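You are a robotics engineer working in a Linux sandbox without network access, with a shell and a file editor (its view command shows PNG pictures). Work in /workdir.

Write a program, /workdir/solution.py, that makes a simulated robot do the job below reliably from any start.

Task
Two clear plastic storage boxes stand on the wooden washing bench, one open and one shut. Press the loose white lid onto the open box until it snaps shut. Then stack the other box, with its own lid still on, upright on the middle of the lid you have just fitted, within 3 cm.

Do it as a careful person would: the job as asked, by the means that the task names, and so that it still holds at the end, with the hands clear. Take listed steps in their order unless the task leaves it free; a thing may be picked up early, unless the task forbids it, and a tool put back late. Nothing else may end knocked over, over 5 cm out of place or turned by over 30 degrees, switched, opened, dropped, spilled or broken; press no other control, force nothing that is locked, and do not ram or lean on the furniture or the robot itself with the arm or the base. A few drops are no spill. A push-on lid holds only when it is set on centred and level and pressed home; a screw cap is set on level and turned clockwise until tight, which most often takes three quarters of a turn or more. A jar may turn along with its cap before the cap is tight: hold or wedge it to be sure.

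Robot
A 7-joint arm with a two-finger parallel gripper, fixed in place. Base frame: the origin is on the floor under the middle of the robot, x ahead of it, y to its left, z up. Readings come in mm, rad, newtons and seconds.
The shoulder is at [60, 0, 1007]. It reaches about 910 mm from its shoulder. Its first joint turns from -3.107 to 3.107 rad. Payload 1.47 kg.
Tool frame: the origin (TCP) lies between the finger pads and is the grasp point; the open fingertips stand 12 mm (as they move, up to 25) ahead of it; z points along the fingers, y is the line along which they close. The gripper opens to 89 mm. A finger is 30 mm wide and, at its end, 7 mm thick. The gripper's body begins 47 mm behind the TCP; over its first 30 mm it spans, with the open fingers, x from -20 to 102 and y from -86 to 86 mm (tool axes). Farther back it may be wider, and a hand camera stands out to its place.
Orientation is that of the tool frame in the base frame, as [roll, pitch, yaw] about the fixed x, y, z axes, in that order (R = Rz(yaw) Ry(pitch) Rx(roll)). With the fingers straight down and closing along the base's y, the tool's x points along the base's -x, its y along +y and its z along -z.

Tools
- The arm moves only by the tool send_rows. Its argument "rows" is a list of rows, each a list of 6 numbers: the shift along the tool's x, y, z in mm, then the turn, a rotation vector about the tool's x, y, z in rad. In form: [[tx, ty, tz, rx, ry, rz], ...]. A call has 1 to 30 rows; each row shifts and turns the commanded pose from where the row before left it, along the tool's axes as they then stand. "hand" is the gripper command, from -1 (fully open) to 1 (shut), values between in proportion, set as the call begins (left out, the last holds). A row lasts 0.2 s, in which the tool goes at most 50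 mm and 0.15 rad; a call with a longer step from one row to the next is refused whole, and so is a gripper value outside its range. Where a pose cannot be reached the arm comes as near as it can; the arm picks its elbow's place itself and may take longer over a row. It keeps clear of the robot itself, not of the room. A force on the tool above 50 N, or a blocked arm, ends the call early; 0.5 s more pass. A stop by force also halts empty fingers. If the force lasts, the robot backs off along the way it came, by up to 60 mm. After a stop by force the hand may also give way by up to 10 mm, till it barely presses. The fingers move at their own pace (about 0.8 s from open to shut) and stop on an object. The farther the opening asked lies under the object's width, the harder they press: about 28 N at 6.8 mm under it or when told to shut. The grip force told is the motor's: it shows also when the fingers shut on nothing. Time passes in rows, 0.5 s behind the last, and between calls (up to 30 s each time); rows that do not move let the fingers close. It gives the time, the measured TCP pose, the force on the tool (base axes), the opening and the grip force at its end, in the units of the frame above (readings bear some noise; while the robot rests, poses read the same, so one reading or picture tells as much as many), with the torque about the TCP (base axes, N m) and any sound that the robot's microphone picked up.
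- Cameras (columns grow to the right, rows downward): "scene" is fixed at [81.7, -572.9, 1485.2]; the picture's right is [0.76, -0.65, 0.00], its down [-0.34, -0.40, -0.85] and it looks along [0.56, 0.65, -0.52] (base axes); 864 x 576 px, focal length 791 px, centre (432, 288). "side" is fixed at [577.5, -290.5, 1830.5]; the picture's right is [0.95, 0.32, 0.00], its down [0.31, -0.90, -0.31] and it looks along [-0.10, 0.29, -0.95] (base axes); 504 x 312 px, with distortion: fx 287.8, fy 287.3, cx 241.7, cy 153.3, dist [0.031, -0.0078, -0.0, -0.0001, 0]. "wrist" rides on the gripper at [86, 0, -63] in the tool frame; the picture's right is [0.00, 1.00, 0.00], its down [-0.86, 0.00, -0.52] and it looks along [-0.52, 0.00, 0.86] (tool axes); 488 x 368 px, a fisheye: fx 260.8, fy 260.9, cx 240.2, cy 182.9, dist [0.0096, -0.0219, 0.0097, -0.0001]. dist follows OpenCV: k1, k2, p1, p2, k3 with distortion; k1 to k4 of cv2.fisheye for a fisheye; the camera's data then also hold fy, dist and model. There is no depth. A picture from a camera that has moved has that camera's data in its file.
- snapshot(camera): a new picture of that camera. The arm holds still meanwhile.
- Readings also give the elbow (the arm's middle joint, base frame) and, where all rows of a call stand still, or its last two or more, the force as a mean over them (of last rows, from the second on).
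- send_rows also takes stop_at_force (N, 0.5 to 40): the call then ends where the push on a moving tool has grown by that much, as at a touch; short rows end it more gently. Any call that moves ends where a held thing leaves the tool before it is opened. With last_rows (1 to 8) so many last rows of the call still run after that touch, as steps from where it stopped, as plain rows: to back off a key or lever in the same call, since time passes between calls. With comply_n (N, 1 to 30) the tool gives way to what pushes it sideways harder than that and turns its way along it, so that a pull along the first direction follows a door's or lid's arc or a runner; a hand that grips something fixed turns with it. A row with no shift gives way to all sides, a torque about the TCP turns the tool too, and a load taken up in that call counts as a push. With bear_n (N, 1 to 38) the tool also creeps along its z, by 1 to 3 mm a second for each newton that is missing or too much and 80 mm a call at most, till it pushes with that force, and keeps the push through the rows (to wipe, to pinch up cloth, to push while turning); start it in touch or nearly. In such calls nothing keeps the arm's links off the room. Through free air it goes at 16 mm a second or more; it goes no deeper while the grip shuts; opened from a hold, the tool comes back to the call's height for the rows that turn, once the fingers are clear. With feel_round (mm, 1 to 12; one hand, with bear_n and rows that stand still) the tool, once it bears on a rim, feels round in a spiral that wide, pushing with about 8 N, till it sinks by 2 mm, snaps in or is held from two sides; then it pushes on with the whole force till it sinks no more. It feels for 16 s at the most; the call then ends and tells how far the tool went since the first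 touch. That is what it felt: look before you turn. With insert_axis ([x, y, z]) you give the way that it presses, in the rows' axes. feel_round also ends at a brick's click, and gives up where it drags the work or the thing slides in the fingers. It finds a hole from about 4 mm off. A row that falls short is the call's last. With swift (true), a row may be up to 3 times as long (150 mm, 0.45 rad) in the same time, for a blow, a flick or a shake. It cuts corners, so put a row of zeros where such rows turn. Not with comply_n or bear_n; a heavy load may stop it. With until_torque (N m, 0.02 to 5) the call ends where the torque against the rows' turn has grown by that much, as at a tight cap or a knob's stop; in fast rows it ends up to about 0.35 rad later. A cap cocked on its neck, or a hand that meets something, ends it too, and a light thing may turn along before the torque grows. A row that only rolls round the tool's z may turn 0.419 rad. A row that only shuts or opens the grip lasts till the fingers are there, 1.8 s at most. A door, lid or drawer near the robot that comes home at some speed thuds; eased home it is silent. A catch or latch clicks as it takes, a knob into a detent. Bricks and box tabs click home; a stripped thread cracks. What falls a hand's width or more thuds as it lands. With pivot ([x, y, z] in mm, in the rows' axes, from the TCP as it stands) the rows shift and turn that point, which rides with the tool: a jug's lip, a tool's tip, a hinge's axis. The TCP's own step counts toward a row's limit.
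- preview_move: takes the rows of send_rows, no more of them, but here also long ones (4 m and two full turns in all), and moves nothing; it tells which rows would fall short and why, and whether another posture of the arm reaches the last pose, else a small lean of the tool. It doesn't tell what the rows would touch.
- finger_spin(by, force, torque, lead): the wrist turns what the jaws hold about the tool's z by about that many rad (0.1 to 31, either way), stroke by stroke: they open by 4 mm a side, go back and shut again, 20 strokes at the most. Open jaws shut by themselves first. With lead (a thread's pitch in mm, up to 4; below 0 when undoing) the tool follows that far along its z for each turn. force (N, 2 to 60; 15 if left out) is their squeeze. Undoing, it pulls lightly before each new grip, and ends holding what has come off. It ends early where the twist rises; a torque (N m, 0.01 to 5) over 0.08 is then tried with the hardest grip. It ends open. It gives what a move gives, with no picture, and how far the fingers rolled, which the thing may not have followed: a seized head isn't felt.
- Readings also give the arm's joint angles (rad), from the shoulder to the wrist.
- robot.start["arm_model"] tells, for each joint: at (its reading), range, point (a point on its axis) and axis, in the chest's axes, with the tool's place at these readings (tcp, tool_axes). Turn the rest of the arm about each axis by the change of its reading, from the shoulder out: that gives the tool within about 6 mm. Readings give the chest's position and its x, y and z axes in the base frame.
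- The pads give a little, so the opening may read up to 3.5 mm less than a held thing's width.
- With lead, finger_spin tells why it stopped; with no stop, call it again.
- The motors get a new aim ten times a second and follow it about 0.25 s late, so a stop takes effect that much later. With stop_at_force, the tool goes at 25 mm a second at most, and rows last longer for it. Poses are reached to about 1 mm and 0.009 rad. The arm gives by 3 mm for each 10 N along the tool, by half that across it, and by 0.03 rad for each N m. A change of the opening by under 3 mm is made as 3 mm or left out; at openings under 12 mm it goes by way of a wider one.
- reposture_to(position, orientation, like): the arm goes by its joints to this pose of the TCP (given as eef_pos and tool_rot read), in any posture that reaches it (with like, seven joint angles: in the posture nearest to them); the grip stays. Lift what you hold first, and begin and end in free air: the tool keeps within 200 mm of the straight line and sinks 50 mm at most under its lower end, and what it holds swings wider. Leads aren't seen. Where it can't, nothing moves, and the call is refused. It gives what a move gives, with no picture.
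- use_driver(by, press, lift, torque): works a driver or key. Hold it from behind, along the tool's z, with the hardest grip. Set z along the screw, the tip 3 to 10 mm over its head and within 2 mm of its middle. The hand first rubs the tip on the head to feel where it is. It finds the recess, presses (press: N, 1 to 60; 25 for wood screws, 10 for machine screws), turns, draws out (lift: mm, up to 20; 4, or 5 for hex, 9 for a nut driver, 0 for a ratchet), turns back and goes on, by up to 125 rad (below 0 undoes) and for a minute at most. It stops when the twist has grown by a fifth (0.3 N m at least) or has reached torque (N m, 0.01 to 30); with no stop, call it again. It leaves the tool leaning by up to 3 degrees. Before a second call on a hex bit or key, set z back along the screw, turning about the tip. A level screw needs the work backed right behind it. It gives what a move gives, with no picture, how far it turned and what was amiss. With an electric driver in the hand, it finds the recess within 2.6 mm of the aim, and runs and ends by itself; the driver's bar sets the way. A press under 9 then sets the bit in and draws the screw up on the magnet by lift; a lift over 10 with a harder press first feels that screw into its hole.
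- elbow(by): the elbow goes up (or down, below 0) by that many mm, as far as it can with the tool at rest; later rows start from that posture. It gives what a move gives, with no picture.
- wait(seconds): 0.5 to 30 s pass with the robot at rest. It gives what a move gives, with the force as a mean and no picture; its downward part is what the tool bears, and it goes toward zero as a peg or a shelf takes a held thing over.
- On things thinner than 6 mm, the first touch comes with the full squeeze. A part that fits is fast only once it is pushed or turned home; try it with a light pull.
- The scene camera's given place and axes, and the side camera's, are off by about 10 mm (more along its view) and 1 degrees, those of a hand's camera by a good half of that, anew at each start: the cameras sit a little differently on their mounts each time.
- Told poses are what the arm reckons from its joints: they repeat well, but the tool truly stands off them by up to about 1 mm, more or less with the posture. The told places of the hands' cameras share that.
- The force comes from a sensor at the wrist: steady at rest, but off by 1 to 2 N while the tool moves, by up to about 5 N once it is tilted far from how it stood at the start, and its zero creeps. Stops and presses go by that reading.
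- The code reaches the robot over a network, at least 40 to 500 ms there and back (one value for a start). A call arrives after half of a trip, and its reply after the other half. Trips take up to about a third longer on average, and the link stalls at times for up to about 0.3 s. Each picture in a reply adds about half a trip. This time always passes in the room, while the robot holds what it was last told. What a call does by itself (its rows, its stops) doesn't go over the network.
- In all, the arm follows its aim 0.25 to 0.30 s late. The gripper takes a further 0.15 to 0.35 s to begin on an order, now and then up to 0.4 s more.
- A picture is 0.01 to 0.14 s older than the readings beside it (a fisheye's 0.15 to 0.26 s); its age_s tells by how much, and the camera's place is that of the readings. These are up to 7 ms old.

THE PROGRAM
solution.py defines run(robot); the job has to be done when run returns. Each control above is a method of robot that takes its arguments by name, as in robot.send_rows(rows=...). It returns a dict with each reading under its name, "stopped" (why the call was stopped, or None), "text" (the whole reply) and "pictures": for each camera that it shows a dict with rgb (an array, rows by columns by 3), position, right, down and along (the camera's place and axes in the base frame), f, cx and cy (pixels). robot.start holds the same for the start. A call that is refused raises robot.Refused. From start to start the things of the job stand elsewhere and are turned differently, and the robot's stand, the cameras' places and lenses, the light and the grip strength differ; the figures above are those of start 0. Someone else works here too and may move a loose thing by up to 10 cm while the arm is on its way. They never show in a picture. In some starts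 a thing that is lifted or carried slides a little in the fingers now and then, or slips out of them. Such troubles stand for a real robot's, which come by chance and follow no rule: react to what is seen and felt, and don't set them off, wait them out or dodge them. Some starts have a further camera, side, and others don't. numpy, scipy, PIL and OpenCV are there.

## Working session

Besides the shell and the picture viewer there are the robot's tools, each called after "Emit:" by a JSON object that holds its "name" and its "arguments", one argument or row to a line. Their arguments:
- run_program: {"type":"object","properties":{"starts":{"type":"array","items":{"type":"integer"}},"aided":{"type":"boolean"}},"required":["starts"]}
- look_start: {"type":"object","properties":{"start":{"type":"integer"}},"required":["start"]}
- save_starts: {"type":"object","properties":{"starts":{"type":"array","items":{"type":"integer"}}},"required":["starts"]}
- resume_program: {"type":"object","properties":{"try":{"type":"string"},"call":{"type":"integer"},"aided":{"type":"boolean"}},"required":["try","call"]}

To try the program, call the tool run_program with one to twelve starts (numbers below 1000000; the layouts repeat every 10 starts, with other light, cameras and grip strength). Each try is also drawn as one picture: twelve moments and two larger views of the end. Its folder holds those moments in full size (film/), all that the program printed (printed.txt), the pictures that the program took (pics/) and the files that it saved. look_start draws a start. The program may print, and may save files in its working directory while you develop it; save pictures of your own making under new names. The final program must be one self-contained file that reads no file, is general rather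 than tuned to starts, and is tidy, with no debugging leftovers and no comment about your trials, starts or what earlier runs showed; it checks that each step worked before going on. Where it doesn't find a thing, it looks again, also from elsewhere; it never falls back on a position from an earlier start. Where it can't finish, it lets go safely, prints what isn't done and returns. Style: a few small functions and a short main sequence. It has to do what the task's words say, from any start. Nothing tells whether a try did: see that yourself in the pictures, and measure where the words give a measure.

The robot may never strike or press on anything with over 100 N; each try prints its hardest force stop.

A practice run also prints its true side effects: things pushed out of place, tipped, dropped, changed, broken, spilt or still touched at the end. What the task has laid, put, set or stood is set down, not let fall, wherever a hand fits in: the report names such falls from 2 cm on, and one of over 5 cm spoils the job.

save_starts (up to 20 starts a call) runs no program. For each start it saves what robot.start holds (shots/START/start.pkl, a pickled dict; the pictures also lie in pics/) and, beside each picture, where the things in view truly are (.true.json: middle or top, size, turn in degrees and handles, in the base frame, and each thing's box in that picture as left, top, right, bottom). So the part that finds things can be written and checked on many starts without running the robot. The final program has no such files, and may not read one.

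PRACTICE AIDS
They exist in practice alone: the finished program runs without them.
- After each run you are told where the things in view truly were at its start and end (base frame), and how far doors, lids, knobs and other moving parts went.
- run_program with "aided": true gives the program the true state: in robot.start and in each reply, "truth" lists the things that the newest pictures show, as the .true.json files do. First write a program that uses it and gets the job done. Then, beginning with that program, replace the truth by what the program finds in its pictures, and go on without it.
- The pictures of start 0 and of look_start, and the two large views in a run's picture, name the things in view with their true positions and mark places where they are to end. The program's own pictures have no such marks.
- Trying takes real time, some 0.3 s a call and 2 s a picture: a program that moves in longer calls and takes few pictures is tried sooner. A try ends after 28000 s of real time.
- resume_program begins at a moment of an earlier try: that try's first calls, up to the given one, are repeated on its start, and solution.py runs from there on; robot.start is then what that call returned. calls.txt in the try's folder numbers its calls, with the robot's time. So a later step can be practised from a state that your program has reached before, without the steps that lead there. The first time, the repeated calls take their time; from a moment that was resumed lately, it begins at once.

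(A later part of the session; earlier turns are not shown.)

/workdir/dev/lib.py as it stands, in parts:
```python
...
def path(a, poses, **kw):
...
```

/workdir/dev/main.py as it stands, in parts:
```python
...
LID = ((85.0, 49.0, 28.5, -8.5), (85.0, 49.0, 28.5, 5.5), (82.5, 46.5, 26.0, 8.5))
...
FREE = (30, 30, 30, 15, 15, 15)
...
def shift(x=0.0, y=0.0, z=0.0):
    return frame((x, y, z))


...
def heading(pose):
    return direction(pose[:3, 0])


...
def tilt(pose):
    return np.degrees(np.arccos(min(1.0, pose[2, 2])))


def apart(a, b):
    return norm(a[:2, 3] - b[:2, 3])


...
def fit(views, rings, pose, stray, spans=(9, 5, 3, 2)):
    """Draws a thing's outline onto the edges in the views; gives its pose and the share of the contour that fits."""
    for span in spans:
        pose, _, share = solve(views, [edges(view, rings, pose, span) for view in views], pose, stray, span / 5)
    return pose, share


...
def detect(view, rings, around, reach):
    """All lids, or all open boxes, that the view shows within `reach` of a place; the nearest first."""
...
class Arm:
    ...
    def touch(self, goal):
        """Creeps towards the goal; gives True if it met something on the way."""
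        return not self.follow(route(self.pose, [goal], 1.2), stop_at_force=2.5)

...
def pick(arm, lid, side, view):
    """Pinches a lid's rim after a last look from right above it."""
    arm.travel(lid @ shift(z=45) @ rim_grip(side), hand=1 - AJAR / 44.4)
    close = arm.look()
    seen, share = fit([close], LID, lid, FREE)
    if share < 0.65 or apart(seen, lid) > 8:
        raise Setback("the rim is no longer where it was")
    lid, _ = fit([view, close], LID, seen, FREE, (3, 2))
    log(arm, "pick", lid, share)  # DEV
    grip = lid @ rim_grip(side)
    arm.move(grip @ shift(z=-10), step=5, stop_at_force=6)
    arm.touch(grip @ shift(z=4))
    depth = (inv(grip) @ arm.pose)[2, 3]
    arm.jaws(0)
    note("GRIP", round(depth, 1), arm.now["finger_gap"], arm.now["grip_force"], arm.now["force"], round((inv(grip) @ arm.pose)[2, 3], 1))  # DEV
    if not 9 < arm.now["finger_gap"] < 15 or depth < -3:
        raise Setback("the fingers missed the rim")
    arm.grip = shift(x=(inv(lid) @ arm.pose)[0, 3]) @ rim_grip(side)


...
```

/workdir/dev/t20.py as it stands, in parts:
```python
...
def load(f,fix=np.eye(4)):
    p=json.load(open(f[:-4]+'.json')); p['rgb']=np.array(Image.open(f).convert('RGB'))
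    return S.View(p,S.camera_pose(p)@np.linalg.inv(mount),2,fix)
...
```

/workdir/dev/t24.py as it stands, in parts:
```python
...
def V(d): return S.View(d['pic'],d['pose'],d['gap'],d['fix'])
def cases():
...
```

```bash
cd /workdir && cat > dev/t25.py <<'E'
import sys; sys.path.insert(0,'/workdir/dev')
from t24 import *
def one(a):
    r,fv,fc,t,spot=a
    view,close=V(pickle.load(open(fv,'rb'))),V(pickle.load(open(fc,'rb')))
    f=S.detect(view,S.LID,S.shift(*spot),136)
    if not f: return None
    lid=f[0]
    if S.apart(lid,S.shift(*t['centre']))>10: return None
    seen,sh=S.fit([close],S.LID,lid,S.FREE)
    A=S.fit([view,close],S.LID,seen,S.FREE,(3,2))
    F=S.fit([close],S.LID,lid,S.FLAT)
    H=S.fit([view,close],S.LID,lid,S.FLAT,(5,3,2))
    res=[]
    for p,s in ((lid,0),(seen,sh),A,F,H):
        e=p[:3,3]-t['centre']; dy=(S.heading(p)-t['yaw']+90)%180-90
        res.append([e@p[:3,0],e@p[:3,1],e@p[:3,2],S.tilt(p)-t['tilt'],dy,s])
    return r[5:]+fc[-10:-4],t['tilt'],np.array(res)
if __name__=='__main__':
    with Pool(4) as p: R=[x for x in p.map(one,cases()) if x]
    M=np.array([x[2] for x in R]); print(len(R))
    np.set_printoptions(precision=2)
    for k,n in enumerate(('view','close','A','F','H')):
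        print(n,'rms',np.sqrt((M[:,k,:5]**2).mean(0)),'max',abs(M[:,k,:5]).max(0),'share',np.sort(M[:,k,5])[[0,1,2,5,50]])
    for n,t,m in R:
        if t>12: print(n,t,*[f"[{x[0]:.0f} {x[1]:.0f} {x[2]:.1f} {x[3]:.0f} {x[5]:.2f}]" for x in m[[0,2,4]]])
E
OMP_NUM_THREADS=1 python3 dev/t25.py
```

```text
112
view rms [0.89 1.16 0.64 0.89 0.53] max [2.16 4.4  2.04 3.22 1.7 ] share [0. 0. 0. 0. 0.]
close rms [1.   0.94 3.77 4.49 0.62] max [ 2.8   2.9  10.99 10.52  2.12] share [0.81 0.81 0.82 0.83 0.91]
A rms [0.94 0.75 1.09 1.5  0.45] max [2.72 2.05 6.37 8.52 1.  ] share [0.74 0.74 0.76 0.78 0.9 ]
F rms [1.04 1.   0.64 0.89 0.63] max [2.87 2.26 2.04 3.22 2.06] share [0.49 0.54 0.55 0.61 0.8 ]
H rms [0.9  1.11 0.64 0.89 0.51] max [2.49 4.16 2.04 3.22 1.89] share [0.68 0.69 0.7  0.75 0.86]
018_start00220.9 29 [-0 -3 -1.7 -1 0.00] [-1 -1 0.2 0 0.76] [-0 -3 -1.7 -1 0.72]
018_start00325.9 24 [-1 -1 -0.7 -0 0.00] [-1 -1 -0.8 -0 0.85] [-1 -1 -0.7 -0 0.85]
018_start00346.4 25 [-0 -2 -0.7 -0 0.00] [-1 -1 0.2 1 0.84] [-0 -2 -0.7 -0 0.82]
018_start20147.7 27 [0 -1 -0.9 -1 0.00] [-0 -1 -2.0 -1 0.87] [0 -1 -0.9 -1 0.86]
018_start20173.1 26 [-0 -2 -2.0 -2 0.00] [-0 -0 0.2 0 0.86] [-0 -2 -2.0 -2 0.80]
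018_start20206.8 26 [1 -1 -0.2 -1 0.00] [1 -1 -0.3 -1 0.88] [1 -1 -0.2 -1 0.87]
018_start20231.6 26 [1 0 -0.5 -0 0.00] [0 0 -0.2 0 0.87] [1 0 -0.5 -0 0.82]
018_start20264.7 28 [0 -0 0.4 0 0.00] [-0 -0 0.4 0 0.86] [0 -0 0.4 0 0.85]
018_start20289.4 28 [0 0 -0.4 -0 0.00] [0 -0 0.2 0 0.89] [0 -0 -0.4 -0 0.89]
018_start60100.9 24 [-1 0 0.2 1 0.00] [-1 0 0.4 0 0.96] [-1 0 0.2 1 0.89]
018_start60201.5 30 [-1 0 -0.6 -1 0.00] [-1 1 -0.3 -1 0.89] [-1 1 -0.6 -1 0.92]
018_start60224.9 29 [-0 -0 1.0 0 0.00] [-0 -0 0.8 -1 0.82] [-0 -0 1.0 0 0.80]
018_start60284.8 25 [-0 0 -0.2 -0 0.00] [-0 0 0.0 -1 0.96] [-0 0 -0.2 -0 0.92]
018_start60353.5 14 [0 0 0.8 1 0.00] [0 0 0.6 0 0.94] [0 0 0.8 1 0.94]
018_start70155.6 25 [1 -0 -0.4 -1 0.00] [1 0 -0.7 -1 0.93] [1 -0 -0.4 -1 0.78]
018_start70301.8 23 [1 -0 -0.1 -0 0.00] [1 0 -0.3 -1 0.89] [1 -0 -0.1 -0 0.75]
018_start70398.2 23 [1 -0 -0.2 -1 0.00] [1 0 -0.5 -2 0.91] [1 -0 -0.2 -1 0.76]
020_start380076.0 25 [0 -1 -0.2 -1 0.00] [0 -1 0.1 -1 0.85] [0 -1 -0.2 -1 0.87]
021_start410097.4 31 [1 -4 -1.1 2 0.00] [1 -1 -0.8 -1 0.77] [1 -4 -1.1 2 0.81]
026_start53730169.1 34 [-1 -4 -1.3 2 0.00] [-0 -0 6.4 9 0.74] [-1 -4 -1.3 2 0.68]
026_start53730186.7 34 [-0 -4 -1.1 3 0.00] [-0 -1 6.0 8 0.74] [-0 -4 -1.1 3 0.70]
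026_start53730204.3 34 [-0 -4 -1.3 3 0.00] [-0 0 -0.1 -1 0.83] [-0 -4 -1.3 3 0.69]
```

```bash
cd /workdir && sed -i 's/    arm.touch(grip @ shift(z=4))/    arm.touch(grip @ shift(z=12))/' dev/main.py && grep -n "arm.touch(grip" dev/main.py && cp dev/main.py solution.py
```

```text
610:    arm.touch(grip @ shift(z=12))
```

Emit:
{"name": "resume_program", "arguments": {
  "try": "024_start5373",
  "call": 60,
  "aided": true
}}

```text
start 5373: the program ran to its end; ended at 296 s after 82 calls; force stops 0; side effects: none; picture: runs/027_start5373/film.png
truly, at the start (base frame, mm): food box middle [591.0, 379.0, 880.0], turned 33.0 degrees; food box middle [611.0, -220.0, 880.0], turned -90.0 degrees; lid middle [560.0, 20.0, 863.0], turned -90.0 degrees; lid middle [611.0, -220.0, 909.0], turned -90.0 degrees
truly, at the end (base frame, mm): food box middle [598.0, 379.0, 880.0], turned 30.0 degrees; food box middle [597.0, 378.0, 948.0], turned 40.0 degrees; lid middle [598.0, 379.0, 909.0], turned -150.0 degrees; lid middle [597.0, 378.0, 977.0], turned 40.0 degrees; scrubbing brush middle [770.0, 470.0, 869.0], turned -70.0 degrees
truly, parts that move: peg jaw turns from 0 (shut) to 20 (open) degrees: -0 at the start, -0 to -0 on the way, -0 at the end; peg jaw turns from 0 (shut) to 20 (open) degrees: -0 at the start, -0 to -0 on the way, -0 at the end; peg jaw turns from 0 (shut) to 20 (open) degrees: -0 at the start, -0 to -0 on the way, -0 at the end; peg jaw turns from 0 (shut) to 20 (open) degrees: -0 at the start, -0 to -0 on the way, -0 at the end; torch crank turns from 0 (shut) to 360 (open) degrees: 0 at the start, 0 to 0 on the way, 0 at the end; torch switch slides from 0 (shut) to 8 (open) mm: 0 at the start, 0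 to 0 on the way, 0 at the end; soap flaker crank turns from 0 (shut) to 360 (open) degrees: 0 at the start, 0 to 0 on the way, 0 at the end; grater drum turns from 0 (shut) to 360 (open) degrees: 0 at the start, 0 to 0 on the way, 0 at the end
close_box: the fingers missed the rim
close_box: the load slipped out of the fingers
The lid has snapped shut and the other box stands on its middle.
```

```bash
cd /workdir && sed 's/  */ /g' runs/027_start5373/log.txt | cut -c1-150 | sed -n 1,20p
```

```text
CAL [-1.6 4.9 10.8] [-0.6 0.3 1.1] 0.95
160s found lid [614.7 299.5 894.5 70.1 36.2] f(594,380,880 y32 t0) l(612,300,898 y-109 t34)
166s found box [592.8 379.5 911.3 31.4 0. ] f(594,380,880 y32 t0) l(612,300,898 y-109 t34)
171s pick [615. 296.6 902.3 70.9 42.6] 0.89 f(594,380,880 y32 t0) l(612,300,898 y-109 t34)
GRIP 10.8 0.0 22.8 [0.0, -0.3, 0.0] 10.8
179s *** close_box: the fingers missed the rim f(593,381,880 y32 t0) l(610,301,898 y-110 t34)
186s found lid [613.2 300.3 895.3 69.8 36.7] f(593,381,880 y32 t0) l(610,301,898 y-110 t34)
190s pick [609.5 300.5 897.8 70.1 32.5] 0.94 f(593,381,880 y32 t0) l(610,301,898 y-110 t34)
GRIP -0.7 12.0 27.4 [0.2, 0.0, 1.3] -1.1
SLIP at [610.4 299.4 926.8 71.2 11.4]
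199s *** close_box: the load slipped out of the fingers f(594,382,880 y31 t0) l(618,304,898 y-109 t34)
206s found lid [622.3 303.3 894.6 71.1 37.3] f(594,382,880 y31 t0) l(618,304,898 y-109 t34)
210s pick [618.1 303.4 897.9 71.4 32.8] 1.0 f(594,382,880 y31 t0) l(618,304,898 y-109 t34)
GRIP 0.0 12.0 27.8 [-0.1, -0.1, 0.2] -0.0
222s peek [594.2 383.7 911. 30.5 0. ] 1.0 [3.4 2.8] -0.93 f(594,383,880 y31 t0) l(605,360,936 y-149 t1)
230s hooked f(598,379,880 y31 t0) l(598,379,911 y-149 t1)
235s found lid [598.3 378.4 910.1 30.2 1. ] f(598,379,880 y31 t0) l(598,379,911 y-150 t0)
PRESS -0.7 15 24 31 snap
253s found lid [598.5 378.2 908.9 30. 0.9] f(598,379,880 y30 t0) l(598,379,909 y-150 t0)
258s found shut [ 611.2 -219.7 909.1 89.5 1.9] f(611,-220,880 y-90 t0) l(611,-220,909 y-90 t0)
```

```bash
cd /workdir && python3 - <<'E'
p='dev/main.py'
s=open(p).read()
def rep(a,b):
    global s
    assert s.count(a)==1,a
    s=s.replace(a,b)
rep("    arm.touch(grip @ shift(z=12))","    arm.touch(grip @ shift(z=8))")
rep('''    lid, _ = fit([view, close], LID, seen, FREE, (3, 2))
''','''    refined, _ = fit([view, close], LID, seen, FREE, (3, 2))
    if tilt(inv(lid) @ refined) < 5:        # the fingers hide much in the close view, so it may only refine
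        lid = refined
''')
open(p,'w').write(s)
E
cp dev/main.py solution.py; cat > dev/t26.py <<'E'
import sys; sys.path.insert(0,'/workdir/dev')
from t24 import *
def one(a):
    r,fv,fc,t,spot=a
    view,close=V(pickle.load(open(fv,'rb'))),V(pickle.load(open(fc,'rb')))
    f=S.detect(view,S.LID,S.shift(*spot),136)
    if not f or S.apart(f[0],S.shift(*t['centre']))>10: return None
    lid=f[0]; seen,sh=S.fit([close],S.LID,lid,S.FREE)
    A,_=S.fit([view,close],S.LID,seen,S.FREE,(3,2))
    return round(S.tilt(np.linalg.inv(lid)@A),1),r[5:]+fc[-10:-4],round(S.tilt(A)-t['tilt'],1)
if __name__=='__main__':
    with Pool(4) as p: R=sorted(x for x in p.map(one,cases()) if x)
    for x in R[-8:]: print(*x)
E
OMP_NUM_THREADS=1 python3 dev/t26.py
```

```text
3.2 018_start70398.2 -1.5
3.5 025_start131520126.9 2.0
3.9 018_start70301.8 -0.8
4.7 021_start410097.4 -1.2
5.1 025_start131520105.8 3.7
5.7 026_start53730204.3 -1.3
5.8 026_start53730186.7 8.3
6.7 026_start53730169.1 8.5
```

Emit:
{"name": "resume_program", "arguments": {
  "try": "024_start5373",
  "call": 60,
  "aided": true
}}

```text
start 5373: the program ran to its end; ended at 283 s after 77 calls; force stops 0; side effects: none; picture: runs/028_start5373/film.png
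truly, at the start (base frame, mm): food box middle [591.0, 379.0, 880.0], turned 33.0 degrees; food box middle [611.0, -220.0, 880.0], turned -90.0 degrees; lid middle [560.0, 20.0, 863.0], turned -90.0 degrees; lid middle [611.0, -220.0, 909.0], turned -90.0 degrees
truly, at the end (base frame, mm): food box middle [597.0, 379.0, 880.0], turned 31.0 degrees; food box middle [596.0, 377.0, 948.0], turned 40.0 degrees; lid middle [597.0, 379.0, 909.0], turned -149.0 degrees; lid middle [596.0, 377.0, 977.0], turned 40.0 degrees; scrubbing brush middle [770.0, 470.0, 869.0], turned -70.0 degrees
truly, parts that move: peg jaw turns from 0 (shut) to 20 (open) degrees: -0 at the start, -0 to -0 on the way, -0 at the end; peg jaw turns from 0 (shut) to 20 (open) degrees: -0 at the start, -0 to -0 on the way, -0 at the end; peg jaw turns from 0 (shut) to 20 (open) degrees: -0 at the start, -0 to -0 on the way, -0 at the end; peg jaw turns from 0 (shut) to 20 (open) degrees: -0 at the start, -0 to -0 on the way, -0 at the end; torch crank turns from 0 (shut) to 360 (open) degrees: 0 at the start, 0 to 0 on the way, 0 at the end; torch switch slides from 0 (shut) to 8 (open) mm: 0 at the start, 0 to 0 on the way, 0 at the end; soap flaker crank turns from 0 (shut) to 360 (open) degrees: 0 at the start, 0 to 0 on the way, 0 at the end; grater drum turns from 0 (shut) to 360 (open) degrees: 0 at the start, 0 to 0 on the way, 0 at the end
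close_box: the load slipped out of the fingers
The lid has snapped shut and the other box stands on its middle.
```

```bash
cd /workdir && sed 's/  */ /g' runs/028_start5373/log.txt | cut -c1-150 | sed -n 1,14p
```

```text
CAL [-1.4 5.5 10.7] [-0.5 0.3 1.1] 0.93
160s found lid [614.2 299.3 894.9 70.1 36.3] f(594,380,880 y32 t0) l(612,300,898 y-109 t34)
166s found box [592.7 379.5 911.4 31.4 0. ] f(594,380,880 y32 t0) l(612,300,898 y-109 t34)
171s pick [611.7 299.3 897.6 70.7 33.8] 0.97 f(594,380,880 y32 t0) l(612,300,898 y-109 t34)
GRIP 0.5 12.0 27.9 [-0.1, -0.4, 2.2] -0.0
SLIP at [592.9 379.9 935.5 31.2 0.5]
181s *** close_box: the load slipped out of the fingers f(594,381,880 y32 t0) l(625,316,890 y-152 t44)
193s found lid [624.8 316. 889.9 26.7 43.7] f(594,381,880 y32 t0) l(625,316,890 y-153 t44)
197s pick [624.8 316. 889.9 26.7 43.7] 0.92 f(594,381,880 y32 t0) l(625,316,890 y-153 t44)
GRIP 1.0 12.0 28.1 [0.1, 0.2, 1.6] 0.2
210s peek [592.9 383.5 911. 30.9 0. ] 0.96 [2.2 3.3] -0.55 f(593,383,880 y31 t0) l(605,361,937 y-149 t1)
217s hooked f(597,377,881 y31 t1) l(597,378,914 y-149 t3)
222s found lid [596.2 378.6 910. 30.4 1.2] f(597,378,880 y31 t0) l(597,378,911 y-149 t0)
PRESS -0.6 15 24 31 snap
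```

```bash
cd /workdir && grep -v '# DEV' dev/main.py > solution.py && python3 -m py_compile solution.py && diff dev/final_v2.py solution.py; awk 'length>120' solution.py | wc -l; grep -nE "\bopen\(|truth|pickle|note\(|dump|DEV" solution.py; cp solution.py dev/final_v3.py; md5sum solution.py
```

```text
599c599,601
<     lid, _ = fit([view, close], LID, seen, FREE, (3, 2))
---
>     refined, _ = fit([view, close], LID, seen, FREE, (3, 2))
>     if tilt(inv(lid) @ refined) < 5:        # the fingers hide much in the close view, so it may only refine
>         lid = refined
602c604
<     arm.touch(grip @ shift(z=4))
---
>     arm.touch(grip @ shift(z=8))
0
0922b3ba3591a77dfcf7d9d206a45ddf  solution.py
```

Emit:
{"name": "run_program", "arguments": {
  "starts": [20110,21221,22332,23443,24554,25665,26776,27887,28998,29009]
}}

```text
start 20110: the program ran to its end; ended at 136 s after 60 calls; force stops 0; side effects: none; picture: runs/029_start20110/film.png
truly, at the start (base frame, mm): food box middle [588.0, 264.0, 880.0], turned -111.0 degrees; food box middle [649.0, -270.0, 880.0], turned -90.0 degrees; lid middle [610.0, -30.0, 863.0], turned -90.0 degrees
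truly, at the end (base frame, mm): food box middle [595.0, 262.0, 880.0], turned -110.0 degrees; food box middle [595.0, 262.0, 948.0], turned -100.0 degrees; lid middle [595.0, 262.0, 909.0], turned -110.0 degrees; lid middle [595.0, 262.0, 977.0], turned -100.0 degrees
truly, parts that move: torch crank turns from 0 (shut) to 360 (open) degrees: 0 at the start, 0 to 0 on the way, 0 at the end; torch switch slides from 0 (shut) to 8 (open) mm: 0 at the start, 0 to 0 on the way, 0 at the end; soap flaker crank turns from 0 (shut) to 360 (open) degrees: 0 at the start, 0 to 0 on the way, 0 at the end; peg jaw turns from 0 (shut) to 20 (open) degrees: -0 at the start, -0 to -0 on the way, -0 at the end; peg jaw turns from 0 (shut) to 20 (open) degrees: -0 at the start, -0 to -0 on the way, -0 at the end; peg jaw turns from 0 (shut) to 20 (open) degrees: -0 at the start, -0 to -0 on the way, -0 at the end; peg jaw turns from 0 (shut) to 20 (open) degrees: -0 at the start, -0 to -0 on the way, -0 at the end; peg jaw turns from 0 (shut) to 20 (open) degrees: -0 at the start, -0 to -0 on the way, -0 at the end
The lid has snapped shut and the other box stands on its middle.

start 21221: the program ran to its end; ended at 183 s after 82 calls; force stops 0; side effects: none; picture: runs/029_start21221/film.png
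truly, at the start (base frame, mm): food box middle [627.0, 160.0, 880.0], turned -137.0 degrees; food box middle [560.0, -302.0, 880.0], turned -90.0 degrees; lid middle [560.0, -30.0, 863.0], turned -90.0 degrees; lid middle [560.0, -302.0, 909.0], turned -90.0 degrees; torch crank middle [760.0, -337.0, 915.0], turned to 0.0 degrees (shut 0.0, open 360.0)
truly, at the end (base frame, mm): food box middle [631.0, 155.0, 880.0], turned -137.0 degrees; food box middle [630.0, 154.0, 948.0], turned 55.0 degrees; lid middle [631.0, 155.0, 909.0], turned -137.0 degrees; lid middle [630.0, 154.0, 977.0], turned 55.0 degrees
truly, parts that move: torch crank turns from 0 (shut) to 360 (open) degrees: 0 at the start, 0 to 0 on the way, 0 at the end; torch switch slides from 0 (shut) to 8 (open) mm: 0 at the start, 0 to 0 on the way, 0 at the end; soap flaker crank turns from 0 (shut) to 360 (open) degrees: 0 at the start, 0 to 0 on the way, 0 at the end; peg jaw turns from 0 (shut) to 20 (open) degrees: -0 at the start, -0 to -0 on the way, -0 at the end; peg jaw turns from 0 (shut) to 20 (open) degrees: -0 at the start, -0 to -0 on the way, -0 at the end; peg jaw turns from 0 (shut) to 20 (open) degrees: -0 at the start, -0 to -0 on the way, -0 at the end; peg jaw turns from 0 (shut) to 20 (open) degrees: -0 at the start, -0 to -0 on the way, -0 at the end; peg jaw turns from 0 (shut) to 20 (open) degrees: -0 at the start, -0 to -0 on the way, -0 at the end
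close_box: the fingers missed the rim
stack: the fingers missed the rim
The lid has snapped shut and the other box stands on its middle.

start 22332: the program ran to its end; ended at 165 s after 62 calls; force stops 0; side effects: none; picture: runs/029_start22332/film.png
truly, at the start (base frame, mm): food box middle [617.0, 264.0, 880.0], turned 169.0 degrees; food box middle [664.0, -270.0, 880.0], turned -90.0 degrees; lid middle [610.0, -30.0, 863.0], turned -90.0 degrees
truly, at the end (base frame, mm): food box middle [620.0, 272.0, 880.0], turned 168.0 degrees; food box middle [624.0, 272.0, 948.0], turned -3.0 degrees; lid middle [620.0, 272.0, 909.0], turned -12.0 degrees; lid middle [624.0, 272.0, 977.0], turned -3.0 degrees
truly, parts that move: torch crank turns from 0 (shut) to 360 (open) degrees: 0 at the start, 0 to 0 on the way, 0 at the end; torch switch slides from 0 (shut) to 8 (open) mm: 0 at the start, 0 to 0 on the way, 0 at the end; soap flaker crank turns from 0 (shut) to 360 (open) degrees: 0 at the start, 0 to 0 on the way, 0 at the end; grater drum turns from 0 (shut) to 360 (open) degrees: 0 at the start, 0 to 0 on the way, 0 at the end; peg jaw turns from 0 (shut) to 20 (open) degrees: -0 at the start, -0 to -0 on the way, -0 at the end; peg jaw turns from 0 (shut) to 20 (open) degrees: -0 at the start, -0 to -0 on the way, -0 at the end; peg jaw turns from 0 (shut) to 20 (open) degrees: -0 at the start, -0 to -0 on the way, -0 at the end; peg jaw turns from 0 (shut) to 20 (open) degrees: -0 at the start, -0 to -0 on the way, -0 at the end
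The lid has snapped shut and the other box stands on its middle.

start 23443: the program ran to its end; ended at 170 s after 82 calls; force stops 0; side effects: none; picture: runs/029_start23443/film.png
truly, at the start (base frame, mm): food box middle [591.0, 379.0, 880.0], turned 33.0 degrees; food box middle [611.0, -220.0, 880.0], turned -90.0 degrees; lid middle [560.0, 20.0, 863.0], turned -90.0 degrees
truly, at the end (base frame, mm): food box middle [596.0, 374.0, 880.0], turned 32.0 degrees; food box middle [598.0, 376.0, 948.0], turned 42.0 degrees; lid middle [596.0, 374.0, 909.0], turned -148.0 degrees; lid middle [598.0, 376.0, 977.0], turned 42.0 degrees
truly, parts that move: torch crank turns from 0 (shut) to 360 (open) degrees: 0 at the start, 0 to 0 on the way, 0 at the end; torch switch slides from 0 (shut) to 8 (open) mm: 0 at the start, 0 to 0 on the way, 0 at the end; soap flaker crank turns from 0 (shut) to 360 (open) degrees: 0 at the start, 0 to 0 on the way, 0 at the end; grater drum turns from 0 (shut) to 360 (open) degrees: 0 at the start, 0 to 0 on the way, 0 at the end; peg jaw turns from 0 (shut) to 20 (open) degrees: -0 at the start, -0 to -0 on the way, -0 at the end; peg jaw turns from 0 (shut) to 20 (open) degrees: -0 at the start, -0 to -0 on the way, -0 at the end; stain spray trigger turns from 0 (shut) to 18 (open) degrees: -0 at the start, -0 to -0 on the way, -0 at the end; peg jaw turns from 0 (shut) to 20 (open) degrees: -0 at the start, -0 to -0 on the way, -0 at the end
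close_box: the load slipped out of the fingers
close_box: the load slipped out of the fingers
The lid has snapped shut and the other box stands on its middle.

start 24554: the program ran to its end; ended at 140 s after 61 calls; force stops 0; side effects: none; picture: runs/029_start24554/film.png
truly, at the start (base frame, mm): food box middle [548.0, 319.0, 880.0], turned -64.0 degrees; food box middle [506.0, -270.0, 880.0], turned -90.0 degrees; lid middle [610.0, -30.0, 863.0], turned -90.0 degrees; lid middle [506.0, -270.0, 909.0], turned -90.0 degrees
truly, at the end (base frame, mm): food box middle [555.0, 321.0, 880.0], turned -64.0 degrees; food box middle [557.0, 320.0, 948.0], turned -54.0 degrees; lid middle [555.0, 321.0, 909.0], turned -64.0 degrees; lid middle [557.0, 320.0, 977.0], turned -54.0 degrees
truly, parts that move: torch crank turns from 0 (shut) to 360 (open) degrees: 0 at the start, 0 to 0 on the way, 0 at the end; torch switch slides from 0 (shut) to 8 (open) mm: 0 at the start, 0 to 0 on the way, 0 at the end; peg jaw turns from 0 (shut) to 20 (open) degrees: -0 at the start, -0 to -0 on the way, -0 at the end; peg jaw turns from 0 (shut) to 20 (open) degrees: -0 at the start, -0 to -0 on the way, -0 at the end
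The lid has snapped shut and the other box stands on its middle.

start 25665: the program ran to its end; ended at 165 s after 73 calls; force stops 0; side effects: none; picture: runs/029_start25665/film.png
truly, at the start (base frame, mm): food box middle [563.0, 312.0, 880.0], turned -166.0 degrees; food box middle [560.0, -320.0, 880.0], turned -90.0 degrees; lid middle [560.0, -30.0, 863.0], turned -90.0 degrees
truly, at the end (base frame, mm): food box middle [562.0, 318.0, 880.0], turned -167.0 degrees; food box middle [561.0, 317.0, 948.0], turned 24.0 degrees; lid middle [562.0, 318.0, 909.0], turned 13.0 degrees; lid middle [561.0, 317.0, 977.0], turned 24.0 degrees
truly, parts that move: torch crank turns from 0 (shut) to 360 (open) degrees: 0 at the start, 0 to 0 on the way, 0 at the end; torch switch slides from 0 (shut) to 8 (open) mm: 0 at the start, 0 to 0 on the way, 0 at the end; soap flaker crank turns from 0 (shut) to 360 (open) degrees: 0 at the start, 0 to 0 on the way, 0 at the end; peg jaw turns from 0 (shut) to 20 (open) degrees: -0 at the start, -0 to -0 on the way, -0 at the end; peg jaw turns from 0 (shut) to 20 (open) degrees: -0 at the start, -0 to -0 on the way, -0 at the end; peg jaw turns from 0 (shut) to 20 (open) degrees: -0 at the start, -0 to -0 on the way, -0 at the end; peg jaw turns from 0 (shut) to 20 (open) degrees: -0 at the start, -0 to -0 on the way, -0 at the end; peg jaw turns from 0 (shut) to 20 (open) degrees: -0 at the start, -0 to -0 on the way, -0 at the end
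close_box: the load slipped out of the fingers
The lid has snapped shut and the other box stands on its middle.

start 26776: the program ran to its end; ended at 152 s after 62 calls; force stops 0; side effects: none; picture: runs/029_start26776/film.png
truly, at the start (base frame, mm): food box middle [609.0, 324.0, 880.0], turned 149.0 degrees; food box middle [580.0, -270.0, 880.0], turned -90.0 degrees; lid middle [610.0, -30.0, 863.0], turned -90.0 degrees
truly, at the end (base frame, mm): food box middle [612.0, 330.0, 880.0], turned 150.0 degrees; food box middle [612.0, 328.0, 948.0], turned -20.0 degrees; lid middle [612.0, 330.0, 909.0], turned -30.0 degrees; lid middle [612.0, 328.0, 977.0], turned -20.0 degrees
truly, parts that move: torch crank turns from 0 (shut) to 360 (open) degrees: 0 at the start, 0 to 0 on the way, 0 at the end; torch switch slides from 0 (shut) to 8 (open) mm: 0 at the start, 0 to 0 on the way, 0 at the end; peg jaw turns from 0 (shut) to 20 (open) degrees: -0 at the start, -0 to -0 on the way, -0 at the end; peg jaw turns from 0 (shut) to 20 (open) degrees: -0 at the start, -0 to -0 on the way, -0 at the end; peg jaw turns from 0 (shut) to 20 (open) degrees: -0 at the start, -0 to -0 on the way, -0 at the end; peg jaw turns from 0 (shut) to 20 (open) degrees: -0 at the start, -0 to -0 on the way, -0 at the end; peg jaw turns from 0 (shut) to 20 (open) degrees: -0 at the start, -0 to -0 on the way, -0 at the end; peg jaw turns from 0 (shut) to 20 (open) degrees: -0 at the start, -0 to -0 on the way, -0 at the end
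The lid has snapped shut and the other box stands on its middle.

start 27887: the program ran to its end; ended at 301 s after 137 calls; force stops 0; side effects: none; picture: runs/029_start27887/film.png
truly, at the start (base frame, mm): food box middle [822.0, 156.0, 880.0], turned -101.0 degrees; food box middle [650.0, -270.0, 880.0], turned -90.0 degrees; lid middle [610.0, -30.0, 863.0], turned -90.0 degrees; lid middle [650.0, -270.0, 909.0], turned -90.0 degrees
truly, at the end (base frame, mm): food box middle [821.0, 155.0, 880.0], turned -101.0 degrees; food box middle [820.0, 154.0, 948.0], turned -91.0 degrees; lid middle [821.0, 155.0, 909.0], turned -101.0 degrees; lid middle [820.0, 154.0, 977.0], turned -91.0 degrees
truly, parts that move: torch crank turns from 0 (shut) to 360 (open) degrees: 0 at the start, 0 to 0 on the way, 0 at the end; torch switch slides from 0 (shut) to 8 (open) mm: 0 at the start, 0 to 0 on the way, 0 at the end; soap flaker crank turns from 0 (shut) to 360 (open) degrees: 0 at the start, 0 to 0 on the way, 0 at the end; grater drum turns from 0 (shut) to 360 (open) degrees: 0 at the start, 0 to 0 on the way, 0 at the end; peg jaw turns from 0 (shut) to 20 (open) degrees: -0 at the start, -0 to -0 on the way, -0 at the end; peg jaw turns from 0 (shut) to 20 (open) degrees: -0 at the start, -0 to -0 on the way, -0 at the end; peg jaw turns from 0 (shut) to 20 (open) degrees: -0 at the start, -0 to -0 on the way, -0 at the end; peg jaw turns from 0 (shut) to 20 (open) degrees: -0 at the start, -0 to -0 on the way, -0 at the end
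close_box: the load slipped out of the fingers
close_box: the load slipped out of the fingers
close_box: the load slipped out of the fingers
close_box: the load slipped out of the fingers
close_box: the load lay out of reach and was drawn nearer
The lid has snapped shut and the other box stands on its middle.

start 28998: the program ran to its end; ended at 163 s after 76 calls; force stops 0; side effects: none; picture: runs/029_start28998/film.png
truly, at the start (base frame, mm): food box middle [590.0, 115.0, 880.0], turned -48.0 degrees; food box middle [583.0, -320.0, 880.0], turned -90.0 degrees; lid middle [610.0, -80.0, 863.0], turned -90.0 degrees; lid middle [583.0, -320.0, 909.0], turned -90.0 degrees
truly, at the end (base frame, mm): food box middle [585.0, 111.0, 880.0], turned -49.0 degrees; food box middle [584.0, 108.0, 948.0], turned -39.0 degrees; lid middle [585.0, 111.0, 909.0], turned -49.0 degrees; lid middle [584.0, 108.0, 977.0], turned -39.0 degrees
truly, parts that move: torch crank turns from 0 (shut) to 360 (open) degrees: 0 at the start, 0 to 0 on the way, 0 at the end; torch switch slides from 0 (shut) to 8 (open) mm: 0 at the start, 0 to 0 on the way, 0 at the end; soap flaker crank turns from 0 (shut) to 360 (open) degrees: 0 at the start, 0 to 0 on the way, 0 at the end; peg jaw turns from 0 (shut) to 20 (open) degrees: -0 at the start, -0 to -0 on the way, -0 at the end; peg jaw turns from 0 (shut) to 20 (open) degrees: -0 at the start, -0 to -0 on the way, -0 at the end; peg jaw turns from 0 (shut) to 20 (open) degrees: -0 at the start, -0 to -0 on the way, -0 at the end; peg jaw turns from 0 (shut) to 20 (open) degrees: -0 at the start, -0 to -0 on the way, -0 at the end; peg jaw turns from 0 (shut) to 20 (open) degrees: -0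 at the start, -0 to -0 on the way, -0 at the end
close_box: the load slipped out of the fingers
The lid has snapped shut and the other box stands on its middle.

start 29009: the program ran to its end; ended at 235 s after 96 calls; force stops 0; side effects: none; picture: runs/029_start29009/film.png
truly, at the start (base frame, mm): food box middle [556.0, 290.0, 880.0], turned 8.0 degrees; food box middle [527.0, -220.0, 880.0], turned -90.0 degrees; lid middle [610.0, 20.0, 863.0], turned -90.0 degrees; lid middle [527.0, -220.0, 909.0], turned -90.0 degrees
truly, at the end (base frame, mm): food box middle [556.0, 298.0, 880.0], turned 8.0 degrees; food box middle [557.0, 299.0, 948.0], turned 18.0 degrees; lid middle [556.0, 298.0, 909.0], turned 8.0 degrees; lid middle [557.0, 299.0, 977.0], turned 18.0 degrees
truly, parts that move: torch crank turns from 0 (shut) to 360 (open) degrees: 0 at the start, 0 to 0 on the way, 0 at the end; torch switch slides from 0 (shut) to 8 (open) mm: 0 at the start, 0 to 0 on the way, 0 at the end; peg jaw turns from 0 (shut) to 20 (open) degrees: -0 at the start, -0 to -0 on the way, -0 at the end; peg jaw turns from 0 (shut) to 20 (open) degrees: -0 at the start, -0 to -0 on the way, -0 at the end; peg jaw turns from 0 (shut) to 20 (open) degrees: -0 at the start, -0 to -0 on the way, -0 at the end
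close_box: the fingers missed the rim
close_box: the fingers missed the rim
close_box: the load slipped out of the fingers
The lid has snapped shut and the other box stands on its middle.
```

```bash
cd /workdir && md5sum solution.py dev/final_v3.py runs/029_start27887/solution.py && cat runs/029_*/printed.txt | sort | uniq -c && grep -l slipped runs/029_*/printed.txt | wc -l
```

```text
0922b3ba3591a77dfcf7d9d206a45ddf  solution.py
0922b3ba3591a77dfcf7d9d206a45ddf  dev/final_v3.py
0922b3ba3591a77dfcf7d9d206a45ddf  runs/029_start27887/solution.py
     10 The lid has snapped shut and the other box stands on its middle.
      3 close_box: the fingers missed the rim
      1 close_box: the load lay out of reach and was drawn nearer
      9 close_box: the load slipped out of the fingers
      1 stack: the fingers missed the rim
5
```

View /workdir/runs/029_start27887/film.png

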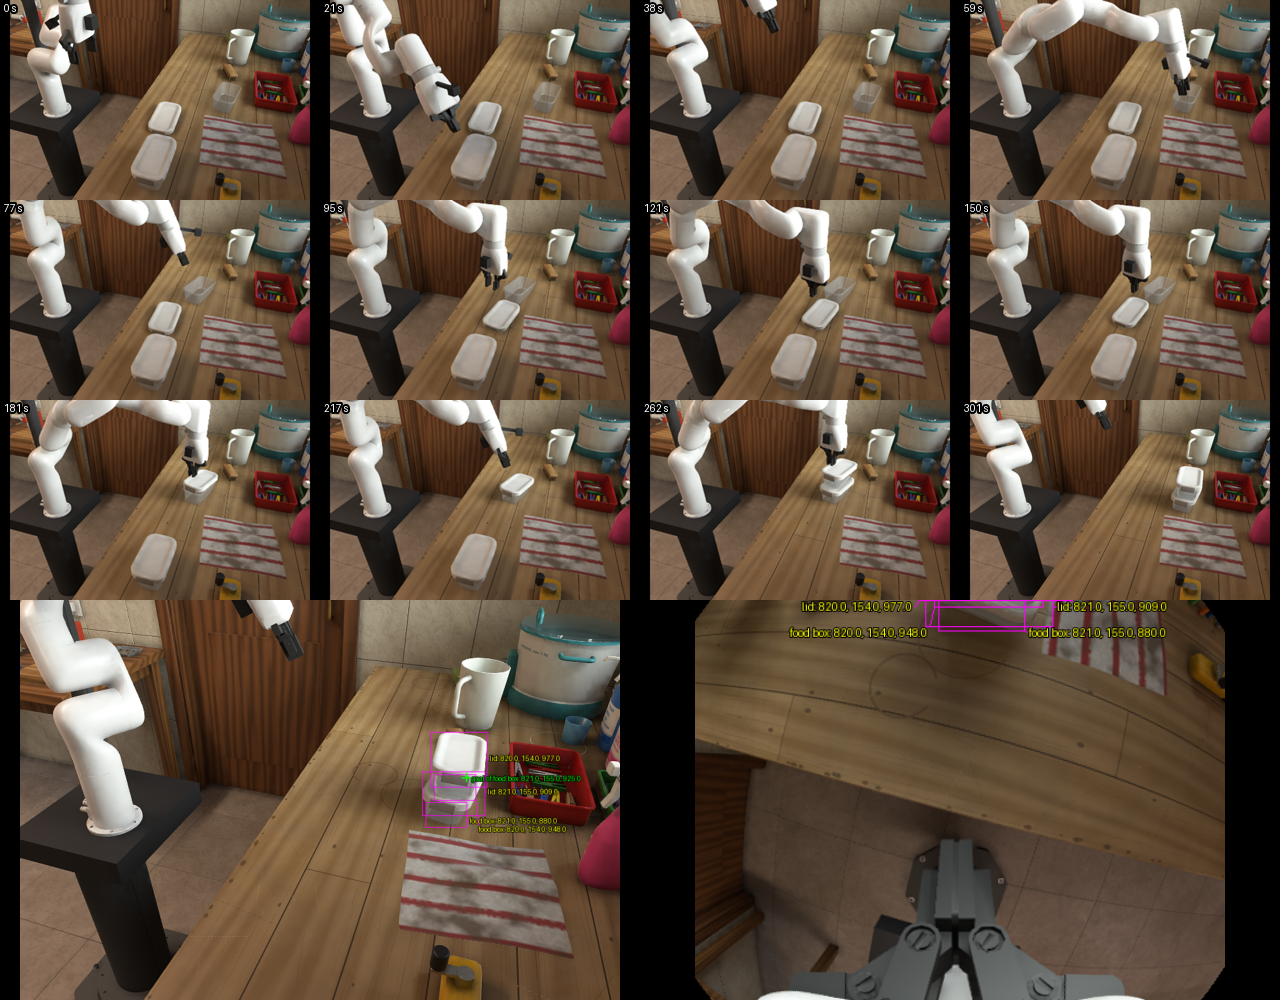

